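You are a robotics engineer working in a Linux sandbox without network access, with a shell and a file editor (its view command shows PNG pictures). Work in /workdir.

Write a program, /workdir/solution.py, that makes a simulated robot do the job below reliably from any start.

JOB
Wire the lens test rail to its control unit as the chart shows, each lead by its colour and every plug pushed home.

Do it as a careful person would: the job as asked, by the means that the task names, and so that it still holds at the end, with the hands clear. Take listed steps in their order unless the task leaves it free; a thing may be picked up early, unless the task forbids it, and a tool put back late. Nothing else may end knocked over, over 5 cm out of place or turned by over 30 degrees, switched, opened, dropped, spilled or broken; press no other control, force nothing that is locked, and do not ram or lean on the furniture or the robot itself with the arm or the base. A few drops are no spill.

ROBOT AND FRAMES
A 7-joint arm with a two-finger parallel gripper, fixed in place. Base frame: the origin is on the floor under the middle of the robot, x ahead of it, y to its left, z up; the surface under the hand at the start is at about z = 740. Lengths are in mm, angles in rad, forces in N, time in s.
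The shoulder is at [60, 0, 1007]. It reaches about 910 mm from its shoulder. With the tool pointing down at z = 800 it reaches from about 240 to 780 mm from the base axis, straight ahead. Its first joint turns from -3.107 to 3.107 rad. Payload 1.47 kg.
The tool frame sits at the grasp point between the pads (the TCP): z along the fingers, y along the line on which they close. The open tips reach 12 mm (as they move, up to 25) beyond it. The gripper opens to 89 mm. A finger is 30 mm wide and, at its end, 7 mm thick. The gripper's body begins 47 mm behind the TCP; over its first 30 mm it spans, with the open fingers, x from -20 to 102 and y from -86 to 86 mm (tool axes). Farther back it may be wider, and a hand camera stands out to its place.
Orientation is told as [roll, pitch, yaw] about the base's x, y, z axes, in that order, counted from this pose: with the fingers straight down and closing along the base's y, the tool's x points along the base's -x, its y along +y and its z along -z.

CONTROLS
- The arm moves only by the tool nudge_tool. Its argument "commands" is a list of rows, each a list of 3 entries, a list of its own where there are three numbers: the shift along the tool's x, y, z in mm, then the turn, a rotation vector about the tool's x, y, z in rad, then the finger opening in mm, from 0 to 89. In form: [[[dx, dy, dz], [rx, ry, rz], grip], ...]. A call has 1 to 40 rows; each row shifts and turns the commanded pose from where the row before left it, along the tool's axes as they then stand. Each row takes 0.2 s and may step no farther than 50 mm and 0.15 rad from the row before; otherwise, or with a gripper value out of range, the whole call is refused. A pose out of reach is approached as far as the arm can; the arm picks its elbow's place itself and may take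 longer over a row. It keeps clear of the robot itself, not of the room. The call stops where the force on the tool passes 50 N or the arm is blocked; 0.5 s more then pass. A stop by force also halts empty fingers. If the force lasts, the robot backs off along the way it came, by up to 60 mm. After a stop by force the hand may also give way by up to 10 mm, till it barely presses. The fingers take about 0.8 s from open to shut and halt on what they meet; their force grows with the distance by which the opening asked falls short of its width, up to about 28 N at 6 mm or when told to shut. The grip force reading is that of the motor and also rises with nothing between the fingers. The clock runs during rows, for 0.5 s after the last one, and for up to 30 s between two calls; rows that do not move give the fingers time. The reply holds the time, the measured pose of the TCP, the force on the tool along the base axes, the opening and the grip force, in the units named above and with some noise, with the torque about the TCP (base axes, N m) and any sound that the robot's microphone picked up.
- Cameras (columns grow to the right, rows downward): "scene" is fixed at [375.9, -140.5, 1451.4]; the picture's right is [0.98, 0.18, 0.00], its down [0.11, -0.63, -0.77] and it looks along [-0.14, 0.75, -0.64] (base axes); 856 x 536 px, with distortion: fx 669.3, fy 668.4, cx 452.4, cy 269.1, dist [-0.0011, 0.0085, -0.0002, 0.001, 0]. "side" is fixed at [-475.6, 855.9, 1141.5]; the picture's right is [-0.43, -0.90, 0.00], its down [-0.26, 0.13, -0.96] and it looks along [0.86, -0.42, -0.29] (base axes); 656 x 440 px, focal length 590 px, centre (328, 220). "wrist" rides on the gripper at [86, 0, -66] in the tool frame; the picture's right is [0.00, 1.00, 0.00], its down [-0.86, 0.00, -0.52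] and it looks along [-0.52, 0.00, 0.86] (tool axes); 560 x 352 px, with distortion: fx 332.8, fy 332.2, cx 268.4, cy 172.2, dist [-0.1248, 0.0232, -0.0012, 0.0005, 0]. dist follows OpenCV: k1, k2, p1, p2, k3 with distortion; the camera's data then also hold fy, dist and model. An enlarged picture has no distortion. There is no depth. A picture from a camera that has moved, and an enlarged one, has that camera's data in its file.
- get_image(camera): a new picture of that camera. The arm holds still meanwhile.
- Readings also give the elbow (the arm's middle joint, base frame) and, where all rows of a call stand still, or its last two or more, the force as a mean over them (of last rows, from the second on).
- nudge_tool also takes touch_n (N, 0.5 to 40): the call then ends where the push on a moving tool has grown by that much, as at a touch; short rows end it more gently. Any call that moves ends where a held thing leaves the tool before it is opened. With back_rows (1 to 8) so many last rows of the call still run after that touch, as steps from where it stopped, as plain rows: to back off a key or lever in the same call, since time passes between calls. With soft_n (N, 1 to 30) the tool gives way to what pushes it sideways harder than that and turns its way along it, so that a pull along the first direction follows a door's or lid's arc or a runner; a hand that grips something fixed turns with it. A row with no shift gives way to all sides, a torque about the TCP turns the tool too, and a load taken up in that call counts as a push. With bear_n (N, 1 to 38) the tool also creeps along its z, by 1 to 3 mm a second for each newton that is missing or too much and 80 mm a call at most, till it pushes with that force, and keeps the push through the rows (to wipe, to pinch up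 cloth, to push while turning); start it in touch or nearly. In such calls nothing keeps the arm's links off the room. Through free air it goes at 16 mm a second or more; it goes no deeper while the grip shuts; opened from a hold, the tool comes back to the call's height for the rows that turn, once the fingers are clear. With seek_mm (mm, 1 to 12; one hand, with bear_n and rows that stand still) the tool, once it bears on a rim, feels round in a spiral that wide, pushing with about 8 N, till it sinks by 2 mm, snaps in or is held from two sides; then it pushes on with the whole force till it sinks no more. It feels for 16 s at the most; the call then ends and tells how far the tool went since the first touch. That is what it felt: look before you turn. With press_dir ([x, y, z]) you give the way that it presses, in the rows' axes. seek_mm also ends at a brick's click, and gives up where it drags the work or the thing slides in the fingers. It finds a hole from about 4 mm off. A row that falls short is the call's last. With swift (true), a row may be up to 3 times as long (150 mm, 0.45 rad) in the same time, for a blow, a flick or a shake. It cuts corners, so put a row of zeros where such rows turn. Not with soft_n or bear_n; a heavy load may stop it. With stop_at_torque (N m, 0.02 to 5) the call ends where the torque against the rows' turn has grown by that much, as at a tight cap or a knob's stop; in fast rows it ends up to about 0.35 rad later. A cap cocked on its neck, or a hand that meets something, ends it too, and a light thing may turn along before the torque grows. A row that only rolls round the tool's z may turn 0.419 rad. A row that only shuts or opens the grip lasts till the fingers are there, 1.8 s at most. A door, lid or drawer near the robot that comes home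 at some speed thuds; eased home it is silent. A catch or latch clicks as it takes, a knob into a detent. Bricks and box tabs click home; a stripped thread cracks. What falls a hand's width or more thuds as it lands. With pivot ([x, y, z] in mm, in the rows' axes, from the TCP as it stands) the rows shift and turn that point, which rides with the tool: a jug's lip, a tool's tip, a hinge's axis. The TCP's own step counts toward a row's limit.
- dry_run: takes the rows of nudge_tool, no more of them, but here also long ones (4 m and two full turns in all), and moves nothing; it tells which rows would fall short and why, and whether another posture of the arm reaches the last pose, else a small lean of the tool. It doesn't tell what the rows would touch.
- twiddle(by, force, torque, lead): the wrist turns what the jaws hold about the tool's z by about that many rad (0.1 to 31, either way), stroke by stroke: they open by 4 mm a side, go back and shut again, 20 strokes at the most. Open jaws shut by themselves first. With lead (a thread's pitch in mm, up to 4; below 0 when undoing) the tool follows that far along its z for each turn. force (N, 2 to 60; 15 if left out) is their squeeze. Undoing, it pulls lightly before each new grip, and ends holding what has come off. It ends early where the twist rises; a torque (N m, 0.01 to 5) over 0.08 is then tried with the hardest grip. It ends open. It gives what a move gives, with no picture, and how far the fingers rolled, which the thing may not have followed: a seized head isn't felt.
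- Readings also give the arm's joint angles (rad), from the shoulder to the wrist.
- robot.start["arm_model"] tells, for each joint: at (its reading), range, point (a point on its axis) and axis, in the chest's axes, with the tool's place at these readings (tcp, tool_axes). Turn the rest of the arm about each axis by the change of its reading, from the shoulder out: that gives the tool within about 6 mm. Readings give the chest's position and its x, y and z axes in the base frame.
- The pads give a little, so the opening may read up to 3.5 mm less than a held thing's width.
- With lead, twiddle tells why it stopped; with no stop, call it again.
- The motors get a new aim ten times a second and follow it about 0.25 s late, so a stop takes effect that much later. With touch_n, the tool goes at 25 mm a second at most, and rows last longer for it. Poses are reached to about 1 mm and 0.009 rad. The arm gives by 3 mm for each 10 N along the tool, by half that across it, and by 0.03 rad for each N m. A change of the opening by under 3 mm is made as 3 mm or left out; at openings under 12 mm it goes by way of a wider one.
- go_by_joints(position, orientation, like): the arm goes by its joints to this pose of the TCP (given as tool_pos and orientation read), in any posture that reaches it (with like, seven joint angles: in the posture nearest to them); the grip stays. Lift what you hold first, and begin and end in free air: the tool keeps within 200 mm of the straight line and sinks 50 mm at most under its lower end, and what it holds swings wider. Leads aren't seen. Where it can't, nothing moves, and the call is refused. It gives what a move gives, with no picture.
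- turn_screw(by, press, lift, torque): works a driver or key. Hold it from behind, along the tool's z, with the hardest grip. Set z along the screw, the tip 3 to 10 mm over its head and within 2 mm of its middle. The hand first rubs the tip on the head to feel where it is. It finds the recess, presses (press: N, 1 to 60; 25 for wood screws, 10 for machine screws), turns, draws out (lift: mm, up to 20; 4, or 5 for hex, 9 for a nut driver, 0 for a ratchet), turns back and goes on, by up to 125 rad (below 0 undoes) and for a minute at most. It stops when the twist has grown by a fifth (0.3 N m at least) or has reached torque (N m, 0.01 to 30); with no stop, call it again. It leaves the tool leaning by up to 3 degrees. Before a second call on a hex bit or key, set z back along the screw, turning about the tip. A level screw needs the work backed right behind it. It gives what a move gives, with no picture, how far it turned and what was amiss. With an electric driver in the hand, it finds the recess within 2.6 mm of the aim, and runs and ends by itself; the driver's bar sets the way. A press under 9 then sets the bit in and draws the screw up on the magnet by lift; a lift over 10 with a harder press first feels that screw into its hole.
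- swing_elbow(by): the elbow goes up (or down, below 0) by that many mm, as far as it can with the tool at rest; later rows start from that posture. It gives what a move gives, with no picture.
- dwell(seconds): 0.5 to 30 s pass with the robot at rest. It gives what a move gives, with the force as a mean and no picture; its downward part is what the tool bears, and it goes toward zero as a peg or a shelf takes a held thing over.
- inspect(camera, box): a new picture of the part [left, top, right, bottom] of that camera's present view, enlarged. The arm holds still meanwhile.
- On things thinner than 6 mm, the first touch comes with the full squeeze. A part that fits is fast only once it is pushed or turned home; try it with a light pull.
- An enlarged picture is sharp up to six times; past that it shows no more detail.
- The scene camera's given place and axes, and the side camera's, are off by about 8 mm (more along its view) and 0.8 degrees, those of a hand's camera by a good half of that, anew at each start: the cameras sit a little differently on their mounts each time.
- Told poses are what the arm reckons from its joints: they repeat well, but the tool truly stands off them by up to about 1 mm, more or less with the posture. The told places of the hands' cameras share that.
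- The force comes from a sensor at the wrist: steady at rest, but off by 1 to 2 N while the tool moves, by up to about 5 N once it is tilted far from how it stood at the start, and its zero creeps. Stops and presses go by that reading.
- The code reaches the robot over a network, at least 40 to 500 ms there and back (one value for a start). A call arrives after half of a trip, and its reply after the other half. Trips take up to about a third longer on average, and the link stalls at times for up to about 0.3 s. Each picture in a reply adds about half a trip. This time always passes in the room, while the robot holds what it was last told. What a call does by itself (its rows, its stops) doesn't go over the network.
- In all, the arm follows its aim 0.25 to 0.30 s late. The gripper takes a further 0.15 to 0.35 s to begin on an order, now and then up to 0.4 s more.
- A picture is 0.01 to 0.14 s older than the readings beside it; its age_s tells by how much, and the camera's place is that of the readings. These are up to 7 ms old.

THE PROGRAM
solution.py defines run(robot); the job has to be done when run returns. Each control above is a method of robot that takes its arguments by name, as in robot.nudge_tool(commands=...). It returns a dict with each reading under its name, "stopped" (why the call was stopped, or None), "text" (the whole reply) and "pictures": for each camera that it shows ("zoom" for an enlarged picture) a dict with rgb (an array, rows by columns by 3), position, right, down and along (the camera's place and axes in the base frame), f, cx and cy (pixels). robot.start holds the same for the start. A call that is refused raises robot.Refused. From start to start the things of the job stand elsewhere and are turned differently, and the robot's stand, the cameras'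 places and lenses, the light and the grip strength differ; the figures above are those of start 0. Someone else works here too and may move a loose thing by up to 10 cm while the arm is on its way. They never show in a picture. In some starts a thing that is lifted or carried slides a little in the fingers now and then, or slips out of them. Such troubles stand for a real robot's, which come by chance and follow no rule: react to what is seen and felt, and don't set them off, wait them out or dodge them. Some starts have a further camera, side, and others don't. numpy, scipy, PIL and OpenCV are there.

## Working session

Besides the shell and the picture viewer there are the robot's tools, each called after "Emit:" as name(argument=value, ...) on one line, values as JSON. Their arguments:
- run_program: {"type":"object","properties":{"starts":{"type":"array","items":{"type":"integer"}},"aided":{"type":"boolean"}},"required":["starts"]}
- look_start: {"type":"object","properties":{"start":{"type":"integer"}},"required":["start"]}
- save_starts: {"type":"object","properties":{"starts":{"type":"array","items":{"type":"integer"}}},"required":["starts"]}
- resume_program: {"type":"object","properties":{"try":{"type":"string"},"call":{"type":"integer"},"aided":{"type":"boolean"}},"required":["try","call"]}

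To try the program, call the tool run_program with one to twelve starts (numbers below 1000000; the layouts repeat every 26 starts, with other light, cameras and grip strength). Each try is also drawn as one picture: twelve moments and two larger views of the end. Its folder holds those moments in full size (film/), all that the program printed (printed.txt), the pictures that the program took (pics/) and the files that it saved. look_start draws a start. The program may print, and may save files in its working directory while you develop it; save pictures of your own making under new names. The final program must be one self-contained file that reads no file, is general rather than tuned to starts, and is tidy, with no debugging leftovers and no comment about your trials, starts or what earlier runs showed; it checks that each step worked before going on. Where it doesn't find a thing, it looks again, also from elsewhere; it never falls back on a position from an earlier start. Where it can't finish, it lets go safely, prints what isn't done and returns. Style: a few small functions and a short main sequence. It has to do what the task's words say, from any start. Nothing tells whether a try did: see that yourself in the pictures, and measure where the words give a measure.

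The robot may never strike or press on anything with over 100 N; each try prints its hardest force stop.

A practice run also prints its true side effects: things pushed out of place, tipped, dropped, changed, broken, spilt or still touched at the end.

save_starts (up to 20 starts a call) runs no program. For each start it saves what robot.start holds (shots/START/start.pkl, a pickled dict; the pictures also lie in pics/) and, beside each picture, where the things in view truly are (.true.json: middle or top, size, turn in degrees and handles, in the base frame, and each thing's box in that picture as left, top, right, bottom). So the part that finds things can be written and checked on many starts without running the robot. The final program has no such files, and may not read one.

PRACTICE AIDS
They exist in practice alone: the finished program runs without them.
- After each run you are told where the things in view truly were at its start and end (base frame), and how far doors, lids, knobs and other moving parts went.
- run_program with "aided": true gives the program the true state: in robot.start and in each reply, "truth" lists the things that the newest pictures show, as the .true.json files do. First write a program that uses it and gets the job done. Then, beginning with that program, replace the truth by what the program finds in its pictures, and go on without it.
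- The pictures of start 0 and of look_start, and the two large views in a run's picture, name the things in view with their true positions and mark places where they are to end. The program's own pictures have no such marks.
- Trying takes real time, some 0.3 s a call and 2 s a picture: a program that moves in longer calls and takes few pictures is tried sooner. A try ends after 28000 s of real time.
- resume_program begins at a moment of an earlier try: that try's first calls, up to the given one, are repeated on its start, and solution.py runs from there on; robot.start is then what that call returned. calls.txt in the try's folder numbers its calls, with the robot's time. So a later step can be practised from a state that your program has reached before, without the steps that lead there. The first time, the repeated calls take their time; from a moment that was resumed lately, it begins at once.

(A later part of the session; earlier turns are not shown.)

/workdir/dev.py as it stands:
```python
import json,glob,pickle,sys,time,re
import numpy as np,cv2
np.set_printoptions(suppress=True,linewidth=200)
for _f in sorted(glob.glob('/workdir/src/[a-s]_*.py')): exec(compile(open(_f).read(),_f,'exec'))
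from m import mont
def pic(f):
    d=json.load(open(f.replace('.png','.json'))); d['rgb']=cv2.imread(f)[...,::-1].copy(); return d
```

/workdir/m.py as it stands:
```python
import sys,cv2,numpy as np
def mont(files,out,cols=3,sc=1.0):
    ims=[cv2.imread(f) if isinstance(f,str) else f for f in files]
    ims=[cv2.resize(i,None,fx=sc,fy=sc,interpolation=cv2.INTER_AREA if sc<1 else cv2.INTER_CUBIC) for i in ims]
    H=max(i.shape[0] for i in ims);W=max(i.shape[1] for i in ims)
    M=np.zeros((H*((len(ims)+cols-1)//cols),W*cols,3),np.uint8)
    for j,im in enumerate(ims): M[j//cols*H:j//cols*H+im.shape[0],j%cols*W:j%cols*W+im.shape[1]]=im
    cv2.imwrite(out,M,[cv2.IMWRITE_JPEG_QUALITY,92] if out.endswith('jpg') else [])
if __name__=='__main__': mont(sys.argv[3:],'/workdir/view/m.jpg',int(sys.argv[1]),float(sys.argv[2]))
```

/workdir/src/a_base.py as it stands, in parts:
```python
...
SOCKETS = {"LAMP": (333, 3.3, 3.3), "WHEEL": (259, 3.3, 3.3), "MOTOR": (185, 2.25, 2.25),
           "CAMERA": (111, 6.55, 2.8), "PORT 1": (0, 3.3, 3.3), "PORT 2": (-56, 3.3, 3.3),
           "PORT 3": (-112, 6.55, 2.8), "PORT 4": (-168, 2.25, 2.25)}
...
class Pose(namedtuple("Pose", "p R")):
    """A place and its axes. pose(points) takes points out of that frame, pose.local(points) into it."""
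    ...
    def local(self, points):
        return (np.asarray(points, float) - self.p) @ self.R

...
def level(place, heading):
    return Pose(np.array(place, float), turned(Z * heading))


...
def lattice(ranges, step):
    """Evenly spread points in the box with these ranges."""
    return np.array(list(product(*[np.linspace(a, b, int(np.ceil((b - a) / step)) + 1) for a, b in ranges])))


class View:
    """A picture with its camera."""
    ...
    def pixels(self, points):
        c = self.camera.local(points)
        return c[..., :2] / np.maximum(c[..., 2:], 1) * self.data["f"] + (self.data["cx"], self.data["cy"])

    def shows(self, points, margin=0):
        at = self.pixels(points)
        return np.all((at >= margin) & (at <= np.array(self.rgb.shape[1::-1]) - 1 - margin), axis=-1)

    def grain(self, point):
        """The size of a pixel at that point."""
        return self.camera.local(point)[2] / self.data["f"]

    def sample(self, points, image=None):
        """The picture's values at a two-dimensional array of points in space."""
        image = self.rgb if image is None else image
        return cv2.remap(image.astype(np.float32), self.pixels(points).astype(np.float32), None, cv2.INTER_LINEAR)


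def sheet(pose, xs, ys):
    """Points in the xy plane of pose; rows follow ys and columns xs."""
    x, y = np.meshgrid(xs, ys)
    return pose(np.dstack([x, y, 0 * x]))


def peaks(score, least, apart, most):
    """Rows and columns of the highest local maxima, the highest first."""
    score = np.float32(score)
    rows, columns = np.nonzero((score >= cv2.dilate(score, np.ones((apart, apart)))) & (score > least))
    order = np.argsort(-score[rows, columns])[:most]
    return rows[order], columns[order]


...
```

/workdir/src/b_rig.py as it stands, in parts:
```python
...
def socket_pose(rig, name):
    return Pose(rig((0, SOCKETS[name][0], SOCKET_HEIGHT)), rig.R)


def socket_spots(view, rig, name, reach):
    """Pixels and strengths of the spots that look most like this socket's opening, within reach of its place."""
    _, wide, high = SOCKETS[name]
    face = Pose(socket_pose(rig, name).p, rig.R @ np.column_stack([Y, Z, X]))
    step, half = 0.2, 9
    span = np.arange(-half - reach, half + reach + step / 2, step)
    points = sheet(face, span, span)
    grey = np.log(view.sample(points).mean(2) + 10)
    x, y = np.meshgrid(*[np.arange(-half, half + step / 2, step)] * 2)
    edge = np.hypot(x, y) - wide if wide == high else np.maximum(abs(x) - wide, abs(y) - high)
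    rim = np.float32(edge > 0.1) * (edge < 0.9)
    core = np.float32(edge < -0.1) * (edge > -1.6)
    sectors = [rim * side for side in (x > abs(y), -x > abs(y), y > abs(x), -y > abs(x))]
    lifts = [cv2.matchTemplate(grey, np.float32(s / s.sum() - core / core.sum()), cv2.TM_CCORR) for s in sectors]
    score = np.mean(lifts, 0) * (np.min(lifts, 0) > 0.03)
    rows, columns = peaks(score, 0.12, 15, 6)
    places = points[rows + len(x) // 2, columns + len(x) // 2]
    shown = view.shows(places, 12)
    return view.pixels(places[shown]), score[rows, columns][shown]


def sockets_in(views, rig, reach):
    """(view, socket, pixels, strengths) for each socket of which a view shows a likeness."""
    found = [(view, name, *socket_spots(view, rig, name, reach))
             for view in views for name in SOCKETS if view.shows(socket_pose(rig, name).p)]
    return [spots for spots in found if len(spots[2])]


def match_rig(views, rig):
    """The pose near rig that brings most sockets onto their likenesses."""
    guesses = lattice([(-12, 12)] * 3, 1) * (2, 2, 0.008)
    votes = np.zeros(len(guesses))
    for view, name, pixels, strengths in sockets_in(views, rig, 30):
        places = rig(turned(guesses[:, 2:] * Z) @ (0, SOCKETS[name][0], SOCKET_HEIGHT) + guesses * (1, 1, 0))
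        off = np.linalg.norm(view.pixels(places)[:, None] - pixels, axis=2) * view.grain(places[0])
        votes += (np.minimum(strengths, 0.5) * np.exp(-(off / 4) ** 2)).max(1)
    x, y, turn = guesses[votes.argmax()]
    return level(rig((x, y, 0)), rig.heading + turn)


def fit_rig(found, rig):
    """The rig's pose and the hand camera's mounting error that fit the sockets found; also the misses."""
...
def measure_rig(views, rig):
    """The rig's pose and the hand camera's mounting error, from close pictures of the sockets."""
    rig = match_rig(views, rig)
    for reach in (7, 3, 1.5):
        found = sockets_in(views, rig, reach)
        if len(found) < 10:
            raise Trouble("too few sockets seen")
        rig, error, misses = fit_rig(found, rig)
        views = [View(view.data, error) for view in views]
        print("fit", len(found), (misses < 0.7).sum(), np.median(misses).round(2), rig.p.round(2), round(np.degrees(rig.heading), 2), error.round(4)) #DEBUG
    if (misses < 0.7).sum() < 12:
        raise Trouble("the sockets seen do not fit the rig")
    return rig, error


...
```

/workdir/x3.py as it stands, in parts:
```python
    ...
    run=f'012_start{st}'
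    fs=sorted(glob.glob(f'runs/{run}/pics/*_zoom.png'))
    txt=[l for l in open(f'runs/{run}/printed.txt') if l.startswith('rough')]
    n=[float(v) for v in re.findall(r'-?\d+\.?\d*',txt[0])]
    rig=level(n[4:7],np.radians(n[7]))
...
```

View /workdir/view/m.jpg

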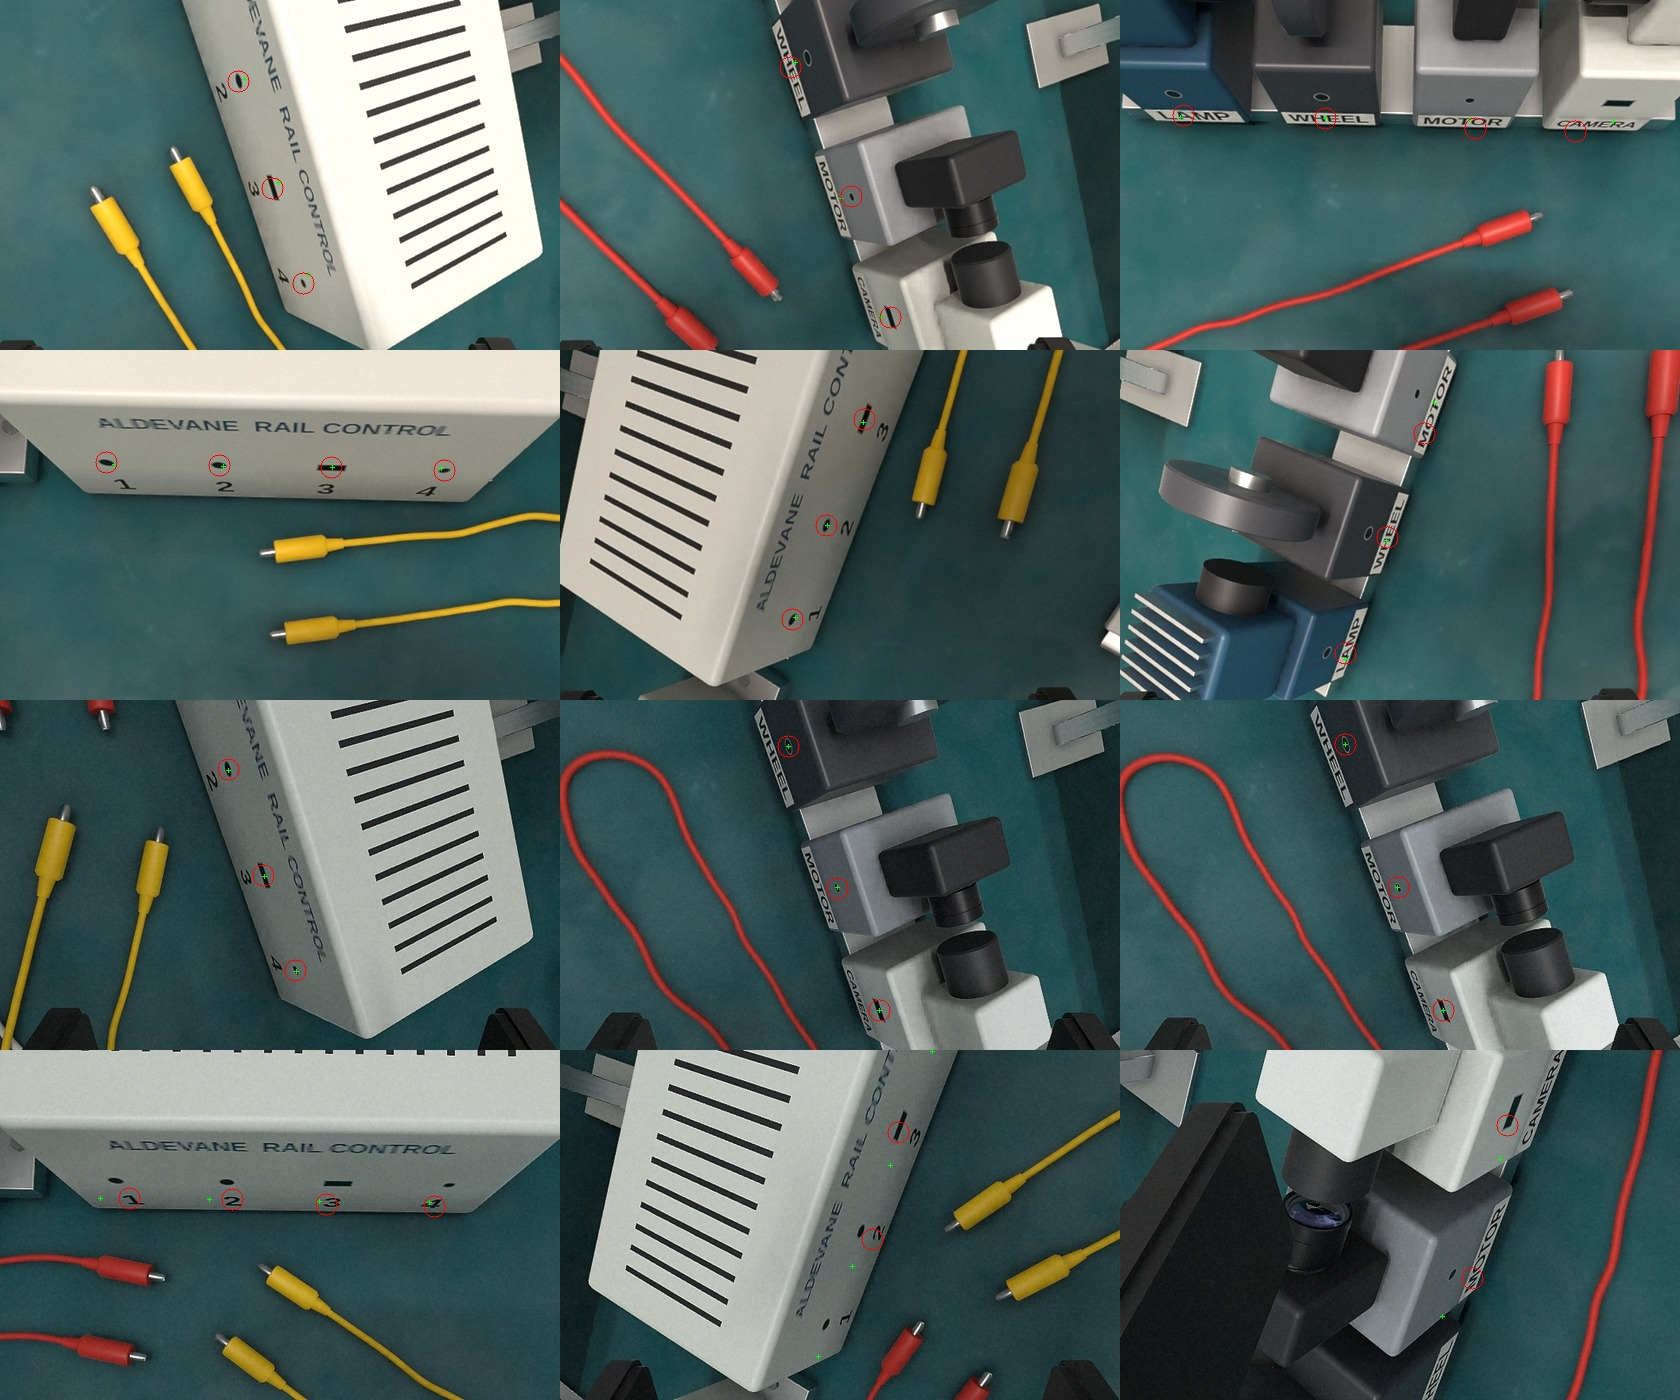

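```bash
cd /workdir && python3 - <<'EOF'
s=open('src/b_rig.py').read()
a=s.index('def socket_spots'); b=s.index('def sockets_in')
s=s[:a]+'''def socket_spots(view, rig, name, reach):
    """Pixels and strengths of the spots that look most like this socket's opening, within reach of its place."""
    _, wide, high = SOCKETS[name]
    face = Pose(socket_pose(rig, name).p, rig.R @ np.column_stack([Y, Z, X]))
    step, half = 0.25, 11
    points = sheet(face, *[np.arange(-half - r, half + r + step / 2, step) for r in (reach, 2.2 * reach)])
    grey = np.log(view.sample(points).mean(2) + 10)
    x, y = np.meshgrid(*[np.arange(-half, half + step / 2, step)] * 2)
    edge = np.hypot(x, y) - wide if wide == high else np.maximum(abs(x) - wide, abs(y) - high)
    core, rim, around = ((edge > a) & (edge < b) for a, b in ((-1.6, -0.1), (0.1, 0.9), (2.2, 4.4)))
    dark = mean_under(grey, core)
    lifts = [mean_under(grey, rim & side) - dark for side in (x > abs(y), -x > abs(y), y > abs(x), -y > abs(x))]
    clutter = np.sqrt(abs(mean_under(grey ** 2, around) - mean_under(grey, around) ** 2))
    score = np.mean(lifts, 0) * (np.min(lifts, 0) > 0.03) - 1.5 * clutter
    rows, columns = peaks(score, 0.04, 15, 6)
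    places = points[rows + len(x) // 2, columns + len(x) // 2]
    shown = view.shows(places, 12)
    return view.pixels(places[shown]), score[rows, columns][shown]


'''+s[b:]
s=s.replace("lattice([(-12, 12)] * 3, 1) * (2, 2, 0.008)","lattice([(-15, 15), (-15, 15), (-9, 9)], 1) * (2, 2, 0.008)")
s=s.replace("sockets_in(views, rig, 30)","sockets_in(views, rig, 36)").replace("np.minimum(strengths, 0.5)","np.minimum(strengths, 0.3)")
s=s.replace("for reach in (7, 3, 1.5):","for reach in (7, 4, 1.5):")
s=re.sub(r'        print\("fit".*\n','        log("fit", len(found), (misses < 0.7).sum(), np.median(misses).round(2), rig.p.round(2), round(np.degrees(rig.heading), 2), error.round(4)) #DEBUG\n',s) if (re:=__import__('re')) else s
open('src/b_rig.py','w').write(s)
s=open('src/a_base.py').read()
s=s.replace('''def peaks(''','''def mean_under(image, mask):
    """The image's mean under the mask, for each place of the mask within the image."""
    return cv2.matchTemplate(np.float32(image), np.float32(mask) / np.float32(mask.sum()), cv2.TM_CCORR)


def peaks(''')
open('src/a_base.py','w').write(s)
EOF
sed -i 's/^from m import mont/from m import mont\nlog=print/' dev.py
cat > x4.py <<'EOF'
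from dev import *
import dev
L=[]
dev.log=lambda *a:L.append(a)
for run in sorted(glob.glob('runs/01[12]_start*')):
    fs=sorted(glob.glob(f'{run}/pics/*_zoom.png'))
    txt=[l for l in open(f'{run}/printed.txt') if l.startswith('rough')]
    n=[float(v) for v in re.findall(r'-?\d+\.?\d*',txt[0])]
    rig=level(n[4:7],np.radians(n[7]))
    views=[View(pic(f)) for f in fs[1:7]]
    t=time.time();L.clear()
    try: measure_rig(views,rig)
    except Trouble as e: print(e)
    print(run[5:],[l[1:3] for l in L[:-1]].__repr__().replace('np.int64',''),*L[-1][1:],round(time.time()-t,1))
EOF
python3 x4.py
```

```text
011_start0 [(19, (19)), (19, (19))] 19 19 0.21 [374.69 537.89 740.36] 45.17 [-0.0041 -0.6954  4.9387  0.0043  0.0036 -0.0044] 1.5
011_start12 [(20, (20)), (20, (20))] 20 20 0.15 [594.28 213.99 739.51] 0.02 [-3.2811 -1.9517 -1.6813 -0.0046  0.0045 -0.0017] 1.5
012_start1 [(17, (17)), (19, (19))] 19 19 0.15 [409.35 500.56 740.14] 44.98 [ 2.3017  1.7029 -5.3842  0.002   0.0104 -0.0075] 1.5
012_start10 [(20, (20)), (20, (20))] 20 20 0.2 [339.8  501.29 739.82] 45.05 [-0.2751 -3.1833  2.2364 -0.003   0.003   0.001 ] 1.6
012_start11 [(20, (20)), (20, (20))] 20 20 0.1 [375.48 536.98 740.24] 45.08 [ 0.6669  0.5283 11.9907  0.0021  0.0009 -0.0064] 1.5
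012_start13 [(18, (18)), (18, (18))] 18 18 0.13 [410.01 500.18 739.24] 45.0 [-0.6652  1.0014  0.8716 -0.0045 -0.0017 -0.0024] 1.4
012_start2 [(12, (12)), (20, (20))] 20 20 0.17 [339.2  500.43 738.19] 45.11 [ 5.9736  0.7562 11.2997  0.0002 -0.0018  0.0055] 1.5
012_start3 [(20, (18)), (20, (18))] 20 18 0.25 [374.72 535.05 740.8 ] 45.01 [ 6.0153  1.7324 -0.7575 -0.0026 -0.0091 -0.0063] 1.7
012_start4 [(17, (14)), (18, (15))] 18 15 0.19 [409.63 501.43 740.38] 45.11 [ 1.3874 -0.5853 -1.5809 -0.0055  0.0065  0.0066] 1.5
012_start5 [(20, (20)), (20, (20))] 20 20 0.14 [594.69 212.89 740.33] -0.13 [-3.7405 -0.5325 -4.5621  0.0016 -0.0011  0.002 ] 1.5
012_start6 [(20, (20)), (20, (20))] 20 20 0.24 [594.67 163.14 739.24] -0.02 [ 2.0528  1.1705  0.2854  0.0091 -0.0008 -0.005 ] 1.6
the sockets seen do not fit the rig
012_start7 [(10, (10)), (10, (10))] 10 10 0.24 [404.71 505.29 740.08] 44.93 [-2.3337  4.164   2.2572 -0.0013 -0.0041  0.0005] 1.4
012_start8 [(17, (14)), (20, (15))] 20 14 0.21 [445.34 465.14 738.21] 44.97 [-3.5759  1.4036 -6.4455 -0.0096 -0.0021  0.0034] 1.8
012_start9 [(20, (20)), (20, (20))] 20 20 0.19 [543.45 113.26 738.49] -0.01 [ 1.1943 -0.5549 -1.7221  0.0033 -0.0092 -0.0025] 1.6
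```

```bash
cd /workdir && cat > x5.py <<'EOF'
from dev import *
import dev
dev.log=lambda *a:None
for st in (3,4,8,7):
    run=f'runs/012_start{st}'
    fs=sorted(glob.glob(f'{run}/pics/*_zoom.png'))
    txt=[l for l in open(f'{run}/printed.txt') if l.startswith('rough')]
    n=[float(v) for v in re.findall(r'-?\d+\.?\d*',txt[0])]
    rig=level(n[4:7],np.radians(n[7]))
    views=[View(pic(f)) for f in fs[1:7]]
    rig=match_rig(views,rig)
    for reach in (7,4):
        found=sockets_in(views,rig,reach); rig,err,m=fit_rig(found,rig); views=[View(v.data,err) for v in views]
    found=sockets_in(views,rig,20)
    print(st)
    for i,v in enumerate(views):
        print(' ',i,v.data['age_s'],rig.local(v.camera.p).round(),[(nm[:3]+nm[-1],*((px[0]-v.pixels(socket_pose(rig,nm).p))*v.grain(socket_pose(rig,nm).p)).round(1).tolist(),round(float(s[0]),2)) for vv,nm,px,s in found if vv is v])
EOF
python3 x5.py
```

```text
3
  0 0.122 [-103.  -85.  272.] [('POR2', -0.1, -0.3, 0.69), ('POR3', 0.0, 0.0, 0.67), ('POR4', 0.0, -0.2, 0.53)]
  1 0.11 [-106.  222.  274.] [('WHEL', -1.0, 0.1, 0.34), ('MOTR', -0.8, 0.0, 0.42), ('CAMA', -0.5, -0.2, 0.58)]
  2 0.101 [-106.  215.  273.] [('LAMP', -0.0, 0.2, 0.29), ('WHEL', 0.2, 0.0, 0.31), ('MOTR', 0.3, 0.0, 0.48), ('CAMA', 0.2, -0.2, 0.72)]
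  3 0.109 [-104.  -92.  272.] [('POR1', 0.1, 0.1, 0.67), ('POR2', 0.2, 0.0, 0.71), ('POR3', 0.3, 0.0, 0.74), ('POR4', 0.0, 0.0, 0.62)]
  4 0.11 [-112.  -91.  269.] [('POR1', 0.1, 0.2, 0.61), ('POR2', -0.1, 0.2, 0.69), ('POR3', -0.2, 0.2, 0.74)]
  5 0.108 [-115.  215.  268.] [('LAMP', -0.1, 0.1, 0.25), ('WHEL', -0.2, -0.0, 0.28), ('MOTR', -0.3, -0.2, 0.51)]
4
  0 0.083 [-104.  -79.  273.] [('POR2', 1.4, 1.6, 1.26), ('POR3', 1.2, 1.6, 1.25), ('POR4', 1.1, 1.6, 1.24)]
  1 0.102 [-110.  227.  271.] [('WHEL', -0.2, -0.2, 0.86), ('MOTR', -0.2, 0.0, 1.08), ('CAMA', -0.3, -0.1, 1.2)]
  2 0.091 [-108.  227.  272.] [('WHEL', 0.4, 0.0, 0.85), ('MOTR', 0.2, -0.0, 1.1), ('CAMA', 0.1, -0.2, 1.19)]
  3 0.089 [-101.  -85.  275.] [('POR1', -0.1, -0.1, 1.14), ('POR2', 0.0, 0.0, 1.22), ('POR3', 0.0, 0.0, 1.21), ('POR4', -0.1, 0.1, 1.14)]
  4 0.097 [-108.  -89.  270.] [('POR1', -0.2, -0.1, 1.14), ('POR2', -0.1, -0.0, 1.25), ('POR3', -0.1, -0.1, 1.33)]
  5 0.108 [-109.   -1.  270.] [('MOTR', 0.2, -0.0, 0.94), ('CAMA', 0.3, 0.1, 1.25)]
8
  0 0.053 [-110.  -73.  277.] [('POR2', -0.8, -0.4, 0.77), ('POR3', -0.8, -0.4, 0.73), ('POR4', -0.8, -0.5, 0.57)]
  1 0.036 [-108.  234.  275.] [('WHEL', 0.1, 0.3, 0.31), ('MOTR', 0.2, 0.2, 0.49), ('CAMA', 0.1, 0.1, 0.61)]
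  2 0.055 [-86. 239. 282.] [('LAMP', -0.0, -0.1, 0.32), ('WHEL', 0.0, -0.1, 0.3), ('MOTR', 0.1, -0.0, 0.45), ('CAMA', 0.1, -0.0, 0.59)]
  3 0.027 [-102.  -74.  282.] [('POR1', 0.1, 0.1, 0.68), ('POR2', 0.0, 0.1, 0.74), ('POR3', 0.2, 0.1, 0.7), ('POR4', 0.2, 0.1, 0.61)]
  4 0.056 [-104.  -83.  280.] [('POR1', -0.7, -0.4, 0.59), ('POR2', -0.7, -0.1, 0.68), ('POR3', -0.7, -0.2, 0.73)]
  5 0.048 [-103.  224.  278.] [('LAMP', 0.3, -0.1, 0.24), ('WHEL', 0.2, 0.0, 0.25), ('MOTR', 0.2, 0.1, 0.53)]
7
  0 0.102 [-93. -90. 267.] [('POR2', -0.2, -0.5, 1.13), ('POR3', -0.1, -0.2, 1.06), ('POR4', -0.2, -0.5, 1.11)]
  1 0.117 [-97. 212. 268.] [('WHEL', -0.1, 0.4, 0.67), ('MOTR', -0.1, 0.3, 0.96), ('CAMA', -0.0, 0.2, 1.04)]
  2 0.108 [-96. 213. 269.] [('WHEL', 0.2, 0.2, 0.67), ('MOTR', 0.2, 0.2, 0.91), ('CAMA', 0.2, -0.1, 1.03)]
  3 0.092 [-88. -92. 270.] [('POR1', 4.2, -8.0, 1.06), ('POR2', 5.0, -8.0, 1.13), ('POR3', 5.5, -8.0, 1.12), ('POR4', 6.0, -8.0, 1.03)]
  4 0.103 [-88. -98. 269.] [('POR1', 0.3, -13.7, 0.96), ('POR2', 0.5, -14.2, 1.1), ('POR3', 0.8, -15.1, 1.09)]
  5 0.117 [-89. -14. 270.] [('CAMA', 0.4, -13.2, 1.16)]
```

```bash
cd /workdir && cat > x6.py <<'EOF'
from dev import *
ims=[]
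for run in sorted(glob.glob('runs/012_start*/data.pkl')):
    D=pickle.load(open(run,'rb')); v=View(D['ov'],D['err']); rig=Pose(*D['rig'])
    ims.append(v.rgb[...,::-1].copy())
    L=np.log(v.rgb.astype(np.float32)+4)
    ch=lambda l:np.round([l[...,0]-l[...,1],l[...,2]-l[...,1],l[...,1]],2)
    tab=v.sample(sheet(rig,np.arange(-250,-20,3),np.arange(-200,300,3)),L).reshape(-1,3)
    a=tab[:,0]-tab[:,1];b=tab[:,2]-tab[:,1]
    out=f"{run[9:16]} tab a{np.percentile(a,[5,50,85]).round(2)} b{np.percentile(b,[8,50,92]).round(2)} g{np.median(tab[:,1]):.2f}"
    for t in D['truth'][::2]:
        h=np.radians(t['yaw']+90)
        s=v.sample(sheet(level(t['centre'],h),np.arange(-10,10),np.arange(-3,4)),L).reshape(-1,3)
        out+=f" {t['name'][0]}{ch(np.median(s,0)).astype(float).round(2)}"
    print(out)
mont(ims[:9],'view/m.jpg',3,1)
EOF
python3 x6.py
```

```text
start1/ tab a[-0.6  -0.42 -0.33] b[-0.02  0.01  0.03] g4.74 y[ 0.2  -1.17  5.25] r[ 0.85 -0.07  4.18] w[-0.   -0.01  5.5 ] b[-0.48  0.48  4.78]
start10 tab a[-0.56 -0.4  -0.3 ] b[-0.07 -0.04 -0.02] g4.69 y[ 0.22 -1.29  5.29] r[ 1.02 -0.16  4.4 ] w[-0.   -0.01  5.55] b[-0.47  0.48  4.9 ]
start11 tab a[-0.67 -0.49 -0.39] b[0.04 0.09 0.1 ] g4.75 y[ 0.1  -0.98  5.4 ] r[ 0.91 -0.03  4.47] w[-0.01  0.01  5.55] b[-0.49  0.55  4.89]
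start13 tab a[-0.66 -0.47 -0.33] b[0.01 0.07 0.1 ] g4.59 y[ 0.12 -1.02  5.34] r[ 0.89 -0.05  4.32] w[-0.04  0.01  5.49] b[-0.53  0.58  4.66]
start3/ tab a[-0.63 -0.47 -0.34] b[-0.04 -0.01  0.02] g4.80 y[ 0.05 -1.11  5.5 ] r[ 0.95 -0.13  4.55] w[0.   0.   5.55] b[-0.52  0.54  4.86]
start4/ tab a[-0.61 -0.42 -0.31] b[-0.04 -0.01  0.01] g4.71 y[ 0.16 -1.16  5.35] r[ 1.04 -0.14  4.4 ] w[-0.01 -0.01  5.53] b[-0.43  0.47  4.89]
start5/ tab a[-0.64 -0.45 -0.36] b[-0.    0.04  0.06] g4.68 y[ 0.17 -1.24  5.32] r[ 1.05 -0.1   4.33] w[-0.01 -0.01  5.54] b[-0.48  0.54  4.81]
start6/ tab a[-0.6  -0.43 -0.29] b[-0.03  0.    0.02] g4.97 y[ 0.   -0.76  5.55] r[ 0.82 -0.1   4.73] w[-0.    0.    5.56] b[-0.51  0.5   5.01]
start8/ tab a[-0.53 -0.38 -0.3 ] b[-0.04 -0.02 -0.01] g4.80 y[ 0.15 -1.01  5.41] r[ 1.04 -0.15  4.48] w[-0.   -0.02  5.56] b[-0.42  0.48  4.93]
start9/ tab a[-0.59 -0.42 -0.31] b[-0.    0.03  0.05] g4.89 y[ 0.03 -1.18  5.52] r[ 1.   -0.11  4.55] w[-0.   -0.    5.55] b[-0.44  0.51  4.96]
```

View /workdir/view/m.jpg

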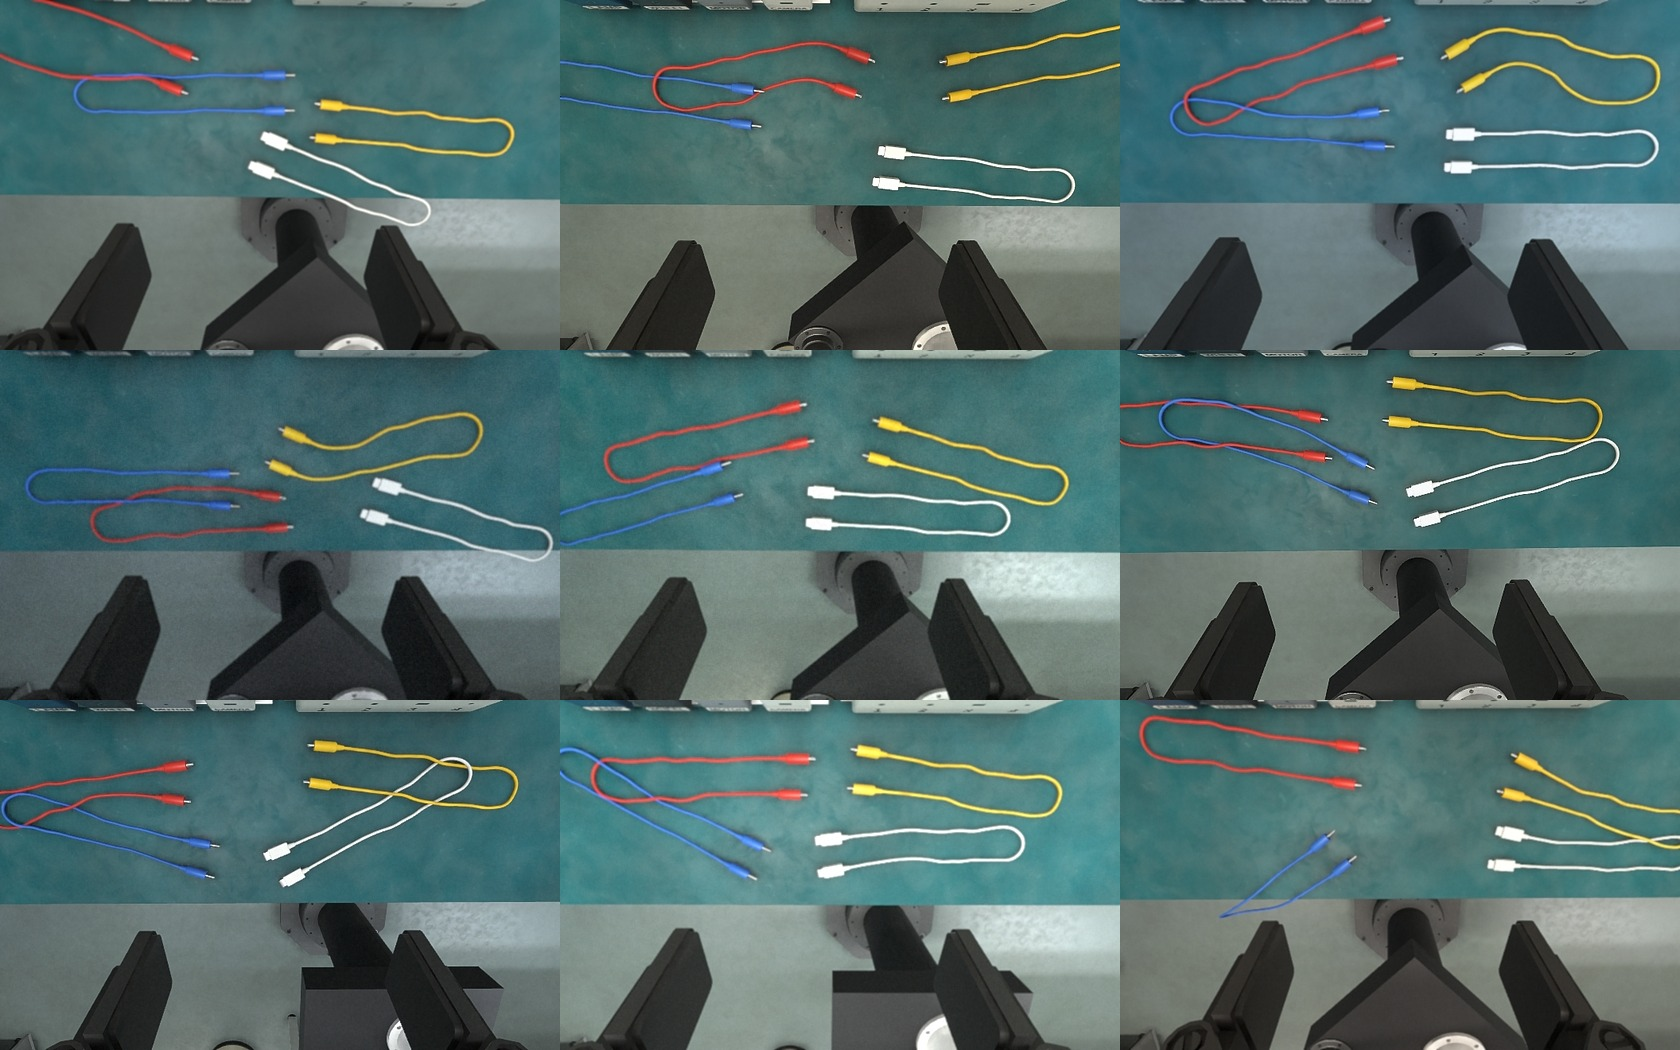

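```bash
cd /workdir && cat runs/007_start0/solution.py | sed -n 1,200p | tail -75; sed -n 1,36p runs/007_start0/printed.txt | cut -c1-220
```

```text
    K,D=KD(p); c=(np.array(X,float).reshape(-1,3)-p['position'])@axes(p).T
    return cv2.projectPoints(c,np.zeros(3),np.zeros(3),K,D)[0].reshape(-1,2)
class Arm:
    def __init__(s,robot):
        s.r=robot; s.last=robot.start; s.grip=89.; s.n=0
    @property
    def p(s): return np.array(s.last['tool_pos'],float)
    @property
    def R(s): return rot(s.last['orientation'])
    def rows(s,p,R,step=40,turn=0.12,grip=None):
        p0,Ra=s.p,s.R
        w=Rot.from_matrix(Ra.T@R).as_rotvec()
        n=int(max(1,np.ceil(np.linalg.norm(p-p0)/step),np.ceil(np.linalg.norm(w)/turn)))
        out=[]
        for i in range(n):
            Ri=Ra@Rot.from_rotvec(w*i/n).as_matrix()
            out.append([(Ri.T@(p-p0)/n).tolist(),(w/n).tolist(),float(s.grip)])
        return out
    def go(s,p,R=None,step=40,turn=0.12,**k):
        R=s.R if R is None else R
        rows=s.rows(np.array(p,float),R,step,turn)
        for i in range(0,len(rows),40):
            s.last=s.r.nudge_tool(commands=rows[i:i+40],**k)
            if s.last['stopped']: break
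        l=s.last
        print('go',np.round(p,1),'->',l['tool_pos'],l['orientation'],l['joint angles'],l['contact_force'],l['width'],l['stopped'],list(l['pictures']),l['clock'])
        return l
    def fingers(s,w,n=1):
        s.grip=w; s.last=s.r.nudge_tool(commands=[[[0,0,0],[0,0,0],w]]*n); print('fingers',w,s.last['width'],s.last['gripper_force'],s.last['tool_pos'],s.last['contact_force']); return s.last
    def save(s,r,name):
        for c,p in r['pictures'].items():
            q=dict(p); q['tool_pos']=r.get('tool_pos'); q['orientation']=r.get('orientation'); q['joints']=r.get('joint angles'); q['width']=r.get('width')
            pickle.dump(q,open(f'{name}_{c}.pkl','wb'))
            cv2.imwrite(f'{name}_{c}.png',p['rgb'][:,:,::-1])
    def pic(s,name,cam='wrist'):
        r=s.r.get_image(camera=cam); s.save(r,name); return r['pictures'][cam]
    def zoom(s,name,box,cam='wrist'):
        r=s.r.inspect(camera=cam,box=[int(b) for b in box]); s.save(r,name); return r['pictures']['zoom']
Z=np.array([0,0,1.])
def frame(e,tau,rho=0):
    x=e*np.cos(tau)+Z*np.sin(tau); z=-Z*np.cos(tau)+e*np.sin(tau)
    return Rot.from_rotvec(e*rho).as_matrix()@np.c_[x,np.cross(z,x),z]
def run(robot):
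    a=Arm(robot); tau=np.radians(10)
    psi=np.radians(45.2); n=np.array([np.cos(psi),np.sin(psi),0]); d=np.array([n[1],-n[0],0]); P1=np.array([374.85,538.1,787.9])
    U=dict(LAMP=-333,WHEEL=-259,MOTOR=-185,CAMERA=-111,P1=0,P2=56,P3=112,P4=168)
    def plugs(c):
        a.go(P1-n*190-d*60+Z*200,frame(-d,0)); a.go(P1-n*190-d*60+Z*200,frame(n,0.5)); r=robot.get_image(camera='scene')
        r2=robot.get_image(camera='side')
        T={tuple(t['centre']):t for t in r['truth']+r2['truth'] if t['name']==c+' plug' and t['centre'][2]<770}
        return sorted(T.values(),key=lambda t:np.array(t['centre'])@n)
    a.go(a.p,facing(1.5))
    for c,s in (('white','CAMERA'),('white','P3'),('blue','P4'),('red','LAMP')):
        print('=====',c,s)
        t=plugs(c)[0]; print(t); y=np.radians(t['yaw']+90); e=np.array([np.cos(y),np.sin(y),0])
        pin=dict(white=9,blue=14).get(c,10); F=np.array(t['centre'])+e*(20-pin/2); F[2]=745 if c=='white' else 746.5
        R=frame(e,tau); p=F-e*23; p[2]=768.3
        a.grip=30; a.go(p+Z*60,R); a.go(p+Z*8,R); a.go(p,R,step=4); a.fingers(0)
        G=a.R.T@(F-a.p); G[1]=0; A=a.R.T@e; print('G',G)
        a.zoom(f'{s}_g',[150,190,390,340])
        a.go(a.p+Z*70)
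        R=frame(n,tau,np.radians(20) if s=='LAMP' else 0); S=P1+d*U[s]
        a.go(S-n*70-R@G+Z*28,R,step=25,turn=.1)
        a.zoom(f'{s}_h',[150,190,390,340])
        a.go(S-n*(pin+5)-R@G,R); a.go(S-n*(pin+3)-R@G,R)
        a.pic(f'{s}_w')
        for k in range(14):
            l=a.last=robot.nudge_tool(commands=[[(R.T@n*1.7).tolist(),[0,0,0],0]]+[[[0,0,0],[0,0,0],0]]*2)
            X=a.p+a.R@G-S; f=np.array(l['contact_force'])
            print('  pos',np.round([X@d,X@n,X[2]],1),'f',np.round([f@d,f@n,f[2]],1),l['ft_torque'],l['stopped'],[x for x in l['text'].split('\n') if 'sound' in x or 'click' in x])
            if -f@n>27: break
        sc=robot.start['pictures']['scene']; u,v=proj(sc,S)[0]; a.zoom(f'{s}_in',[u-70,v-50,u+70,v+40],'scene')
        a.go(a.p); a.fingers(28); a.go(a.p+Z*40-n*15); 
        a.zoom(f'{s}_out',[u-70,v-50,u+70,v+40],'scene')
        a.go(a.p+Z*60-n*40,frame(n,tau))
go [ 114.4  470.3 1025.6] -> [115.2, 471.0, 1025.4] [0.003, 0.0, 1.501] [-0.08, 0.311, 1.693, 1.88, -0.316, 1.312, -2.941] [-0.6, -0.6, 0.7] 88.7 None [] 4.9
===== white CAMERA
go [198.4 445.6 987.9] -> [197.7, 444.5, 987.3] [-0.002, 0.0, -0.783] [-0.532, 0.101, 1.841, 2.009, -0.105, 1.162, -1.007] [-0.4, 0.1, 0.0] 88.7 None [] 9.9
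go [198.4 445.6 987.9] -> [198.8, 445.7, 987.6] [0.004, 0.501, -2.355] [-1.175, 0.333, 2.562, 2.403, -0.73, 0.714, 1.079] [-0.1, 0.1, 0.3] 88.7 None [] 13.7
{'name': 'white plug', 'centre': [216.0, 393.0, 745.0], 'size': [17.0, 10.0, 49.0], 'yaw': 47.0, 'tilt': 90, 'foot_top_z': [740.0, 750.0]}
go [221.5 387.9 828.3] -> [221.1, 388.2, 828.5] [0.002, 0.182, -0.745] [-0.38, 0.518, 1.471, 2.436, -0.557, 0.679, -0.888] [-0.1, -0.2, -0.1] 30.4 None [] 18.9
go [221.5 387.9 776.3] -> [222.3, 387.9, 776.3] [-0.003, 0.169, -0.756] [-0.134, 0.543, 1.176, 2.438, -0.668, 0.552, -0.82] [-0.3, 0.7, 0.5] 30.4 None [] 20.3
go [221.5 387.9 768.3] -> [221.2, 388.1, 768.4] [0.003, 0.176, -0.745] [-0.108, 0.555, 1.138, 2.443, -0.698, 0.522, -0.813] [0.2, -0.1, 0.1] 30.4 None [] 21.8
fingers 0 16.8 27.3 [221.2, 388.1, 768.7] [0.4, 0.1, 0.3]
G [18.14477612  0.         27.29919847]
go [221.2 388.1 838.7] -> [221.0, 387.6, 837.9] [0.003, 0.174, -0.745] [-0.422, 0.49, 1.524, 2.435, -0.517, 0.696, -0.911] [0.3, -0.1, -0.9] 16.8 None [] 25.6
go [230.8 550.6 839.6] -> [232.0, 551.6, 840.7] [0.0, 0.173, -2.36] [0.705, 0.506, 0.649, 1.901, -0.572, 0.749, 0.897] [0.3, -0.1, -0.3] 17.1 None [] 29.9
go [270.3 590.3 811.6] -> [270.1, 590.0, 811.3] [-0.002, 0.178, -2.349] [0.766, 0.693, 0.578, 1.689, -0.632, 0.773, 0.853] [0.1, -0.8, 0.4] 17.1 None [] 32.0
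go [271.7 591.8 811.6] -> [271.2, 591.9, 811.1] [-0.002, 0.176, -2.349] [0.77, 0.7, 0.576, 1.679, -0.63, 0.778, 0.85] [-0.4, -0.2, -0.1] 17.1 None [] 33.1
  pos [ -0.7 -10.7  -0.2] f [ 0.1 -0.4  0. ] [-0.01, -0.01, 0.0] None []
  pos [-0.2 -9.   0.3] f [-0.1 -1.6  1.8] [-0.04, 0.05, 0.01] None []
  pos [-0.  -8.3  0.3] f [ 0.7 -3.5  1.3] [-0.04, 0.04, 0.0] None []
  pos [-0.1 -7.5  0.2] f [ 0.1 -6.5  2.1] [-0.05, 0.0, 0.02] None []
  pos [-0.1 -7.2  0.3] f [  2.4 -10.    5. ] [-0.15, 0.01, -0.05] None []
  pos [ 0.  -5.8  0.3] f [  2.9 -10.5   5.1] [-0.18, 0.0, -0.1] None []
  pos [-0.1 -5.4  0.3] f [  3.8 -13.    6.2] [-0.17, 0.02, -0.1] None []
  pos [-0.  -4.9  0.4] f [  4.6 -15.7   7.2] [-0.26, 0.01, -0.15] None []
  pos [-0.2 -0.7  0.3] f [  4.2 -10.8   4.6] [-0.13, 0.07, -0.06] None []
  pos [-0.2 -0.8  0.2] f [  4.1 -13.2   5.7] [-0.18, 0.04, -0.06] None []
  pos [-0.2 -0.7  0.2] f [  5.2 -18.    7.8] [-0.23, 0.03, -0.08] None []
  pos [-0.2 -0.7  0.2] f [  6.6 -21.2   9.1] [-0.27, 0.03, -0.1] None []
  pos [-0.1 -0.3 -0.3] f [  7.6 -24.    9. ] [-0.31, 0.06, -0.11] None []
  pos [-0.1  0.7 -0.8] f [  7.7 -26.    9.2] [-0.45, 0.19, -0.11] None []
go [280.9 601.5 811.4] -> [280.9, 601.5, 811.3] [0.01, 0.147, -2.353] [0.792, 0.756, 0.569, 1.573, -0.609, 0.857, 0.812] [-12.8, -24.2, 9.1] 16.8 None [] 57.6
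fingers 28 28.1 0.2 [281.0, 601.4, 811.4] [-0.1, -0.1, -0.1]
go [270.4 590.8 851.4] -> [277.9, 597.4, 850.9] [0.005, 0.171, -2.353] [0.766, 0.663, 0.599, 1.613, -0.574, 0.878, 0.799] [0.2, -0.4, -0.2] 28.1 None [] 61.4
go [249.7 569.  910.9] -> [249.3, 568.9, 910.6] [-0.002, 0.176, -2.353] [0.695, 0.461, 0.679, 1.747, -0.469, 0.918, 0.78] [0.1, -0.5, -0.2] 28.1 None [] 63.5
===== white P3
go [198.4 445.6 987.9] -> [198.6, 445.4, 988.2] [-0.002, 0.0, -0.784] [0.216, -0.044, 1.038, 2.004, 0.04, 1.161, -1.121] [0.5, -0.3, -0.6] 28.1 None [] 67.3
go [198.4 445.6 987.9] -> [198.2, 445.3, 987.8] [0.0, 0.503, -2.353] [0.314, -0.529, 0.988, 2.442, 0.339, 0.579, 0.298] [0.2, 0.2, 0.0] 28.1 None [] 71.5
{'name': 'white plug', 'centre': [250.0, 430.0, 745.0], 'size': [17.0, 10.0, 49.0], 'yaw': 57.0, 'tilt': 90, 'foot_top_z': [740.0, 750.0]}
```

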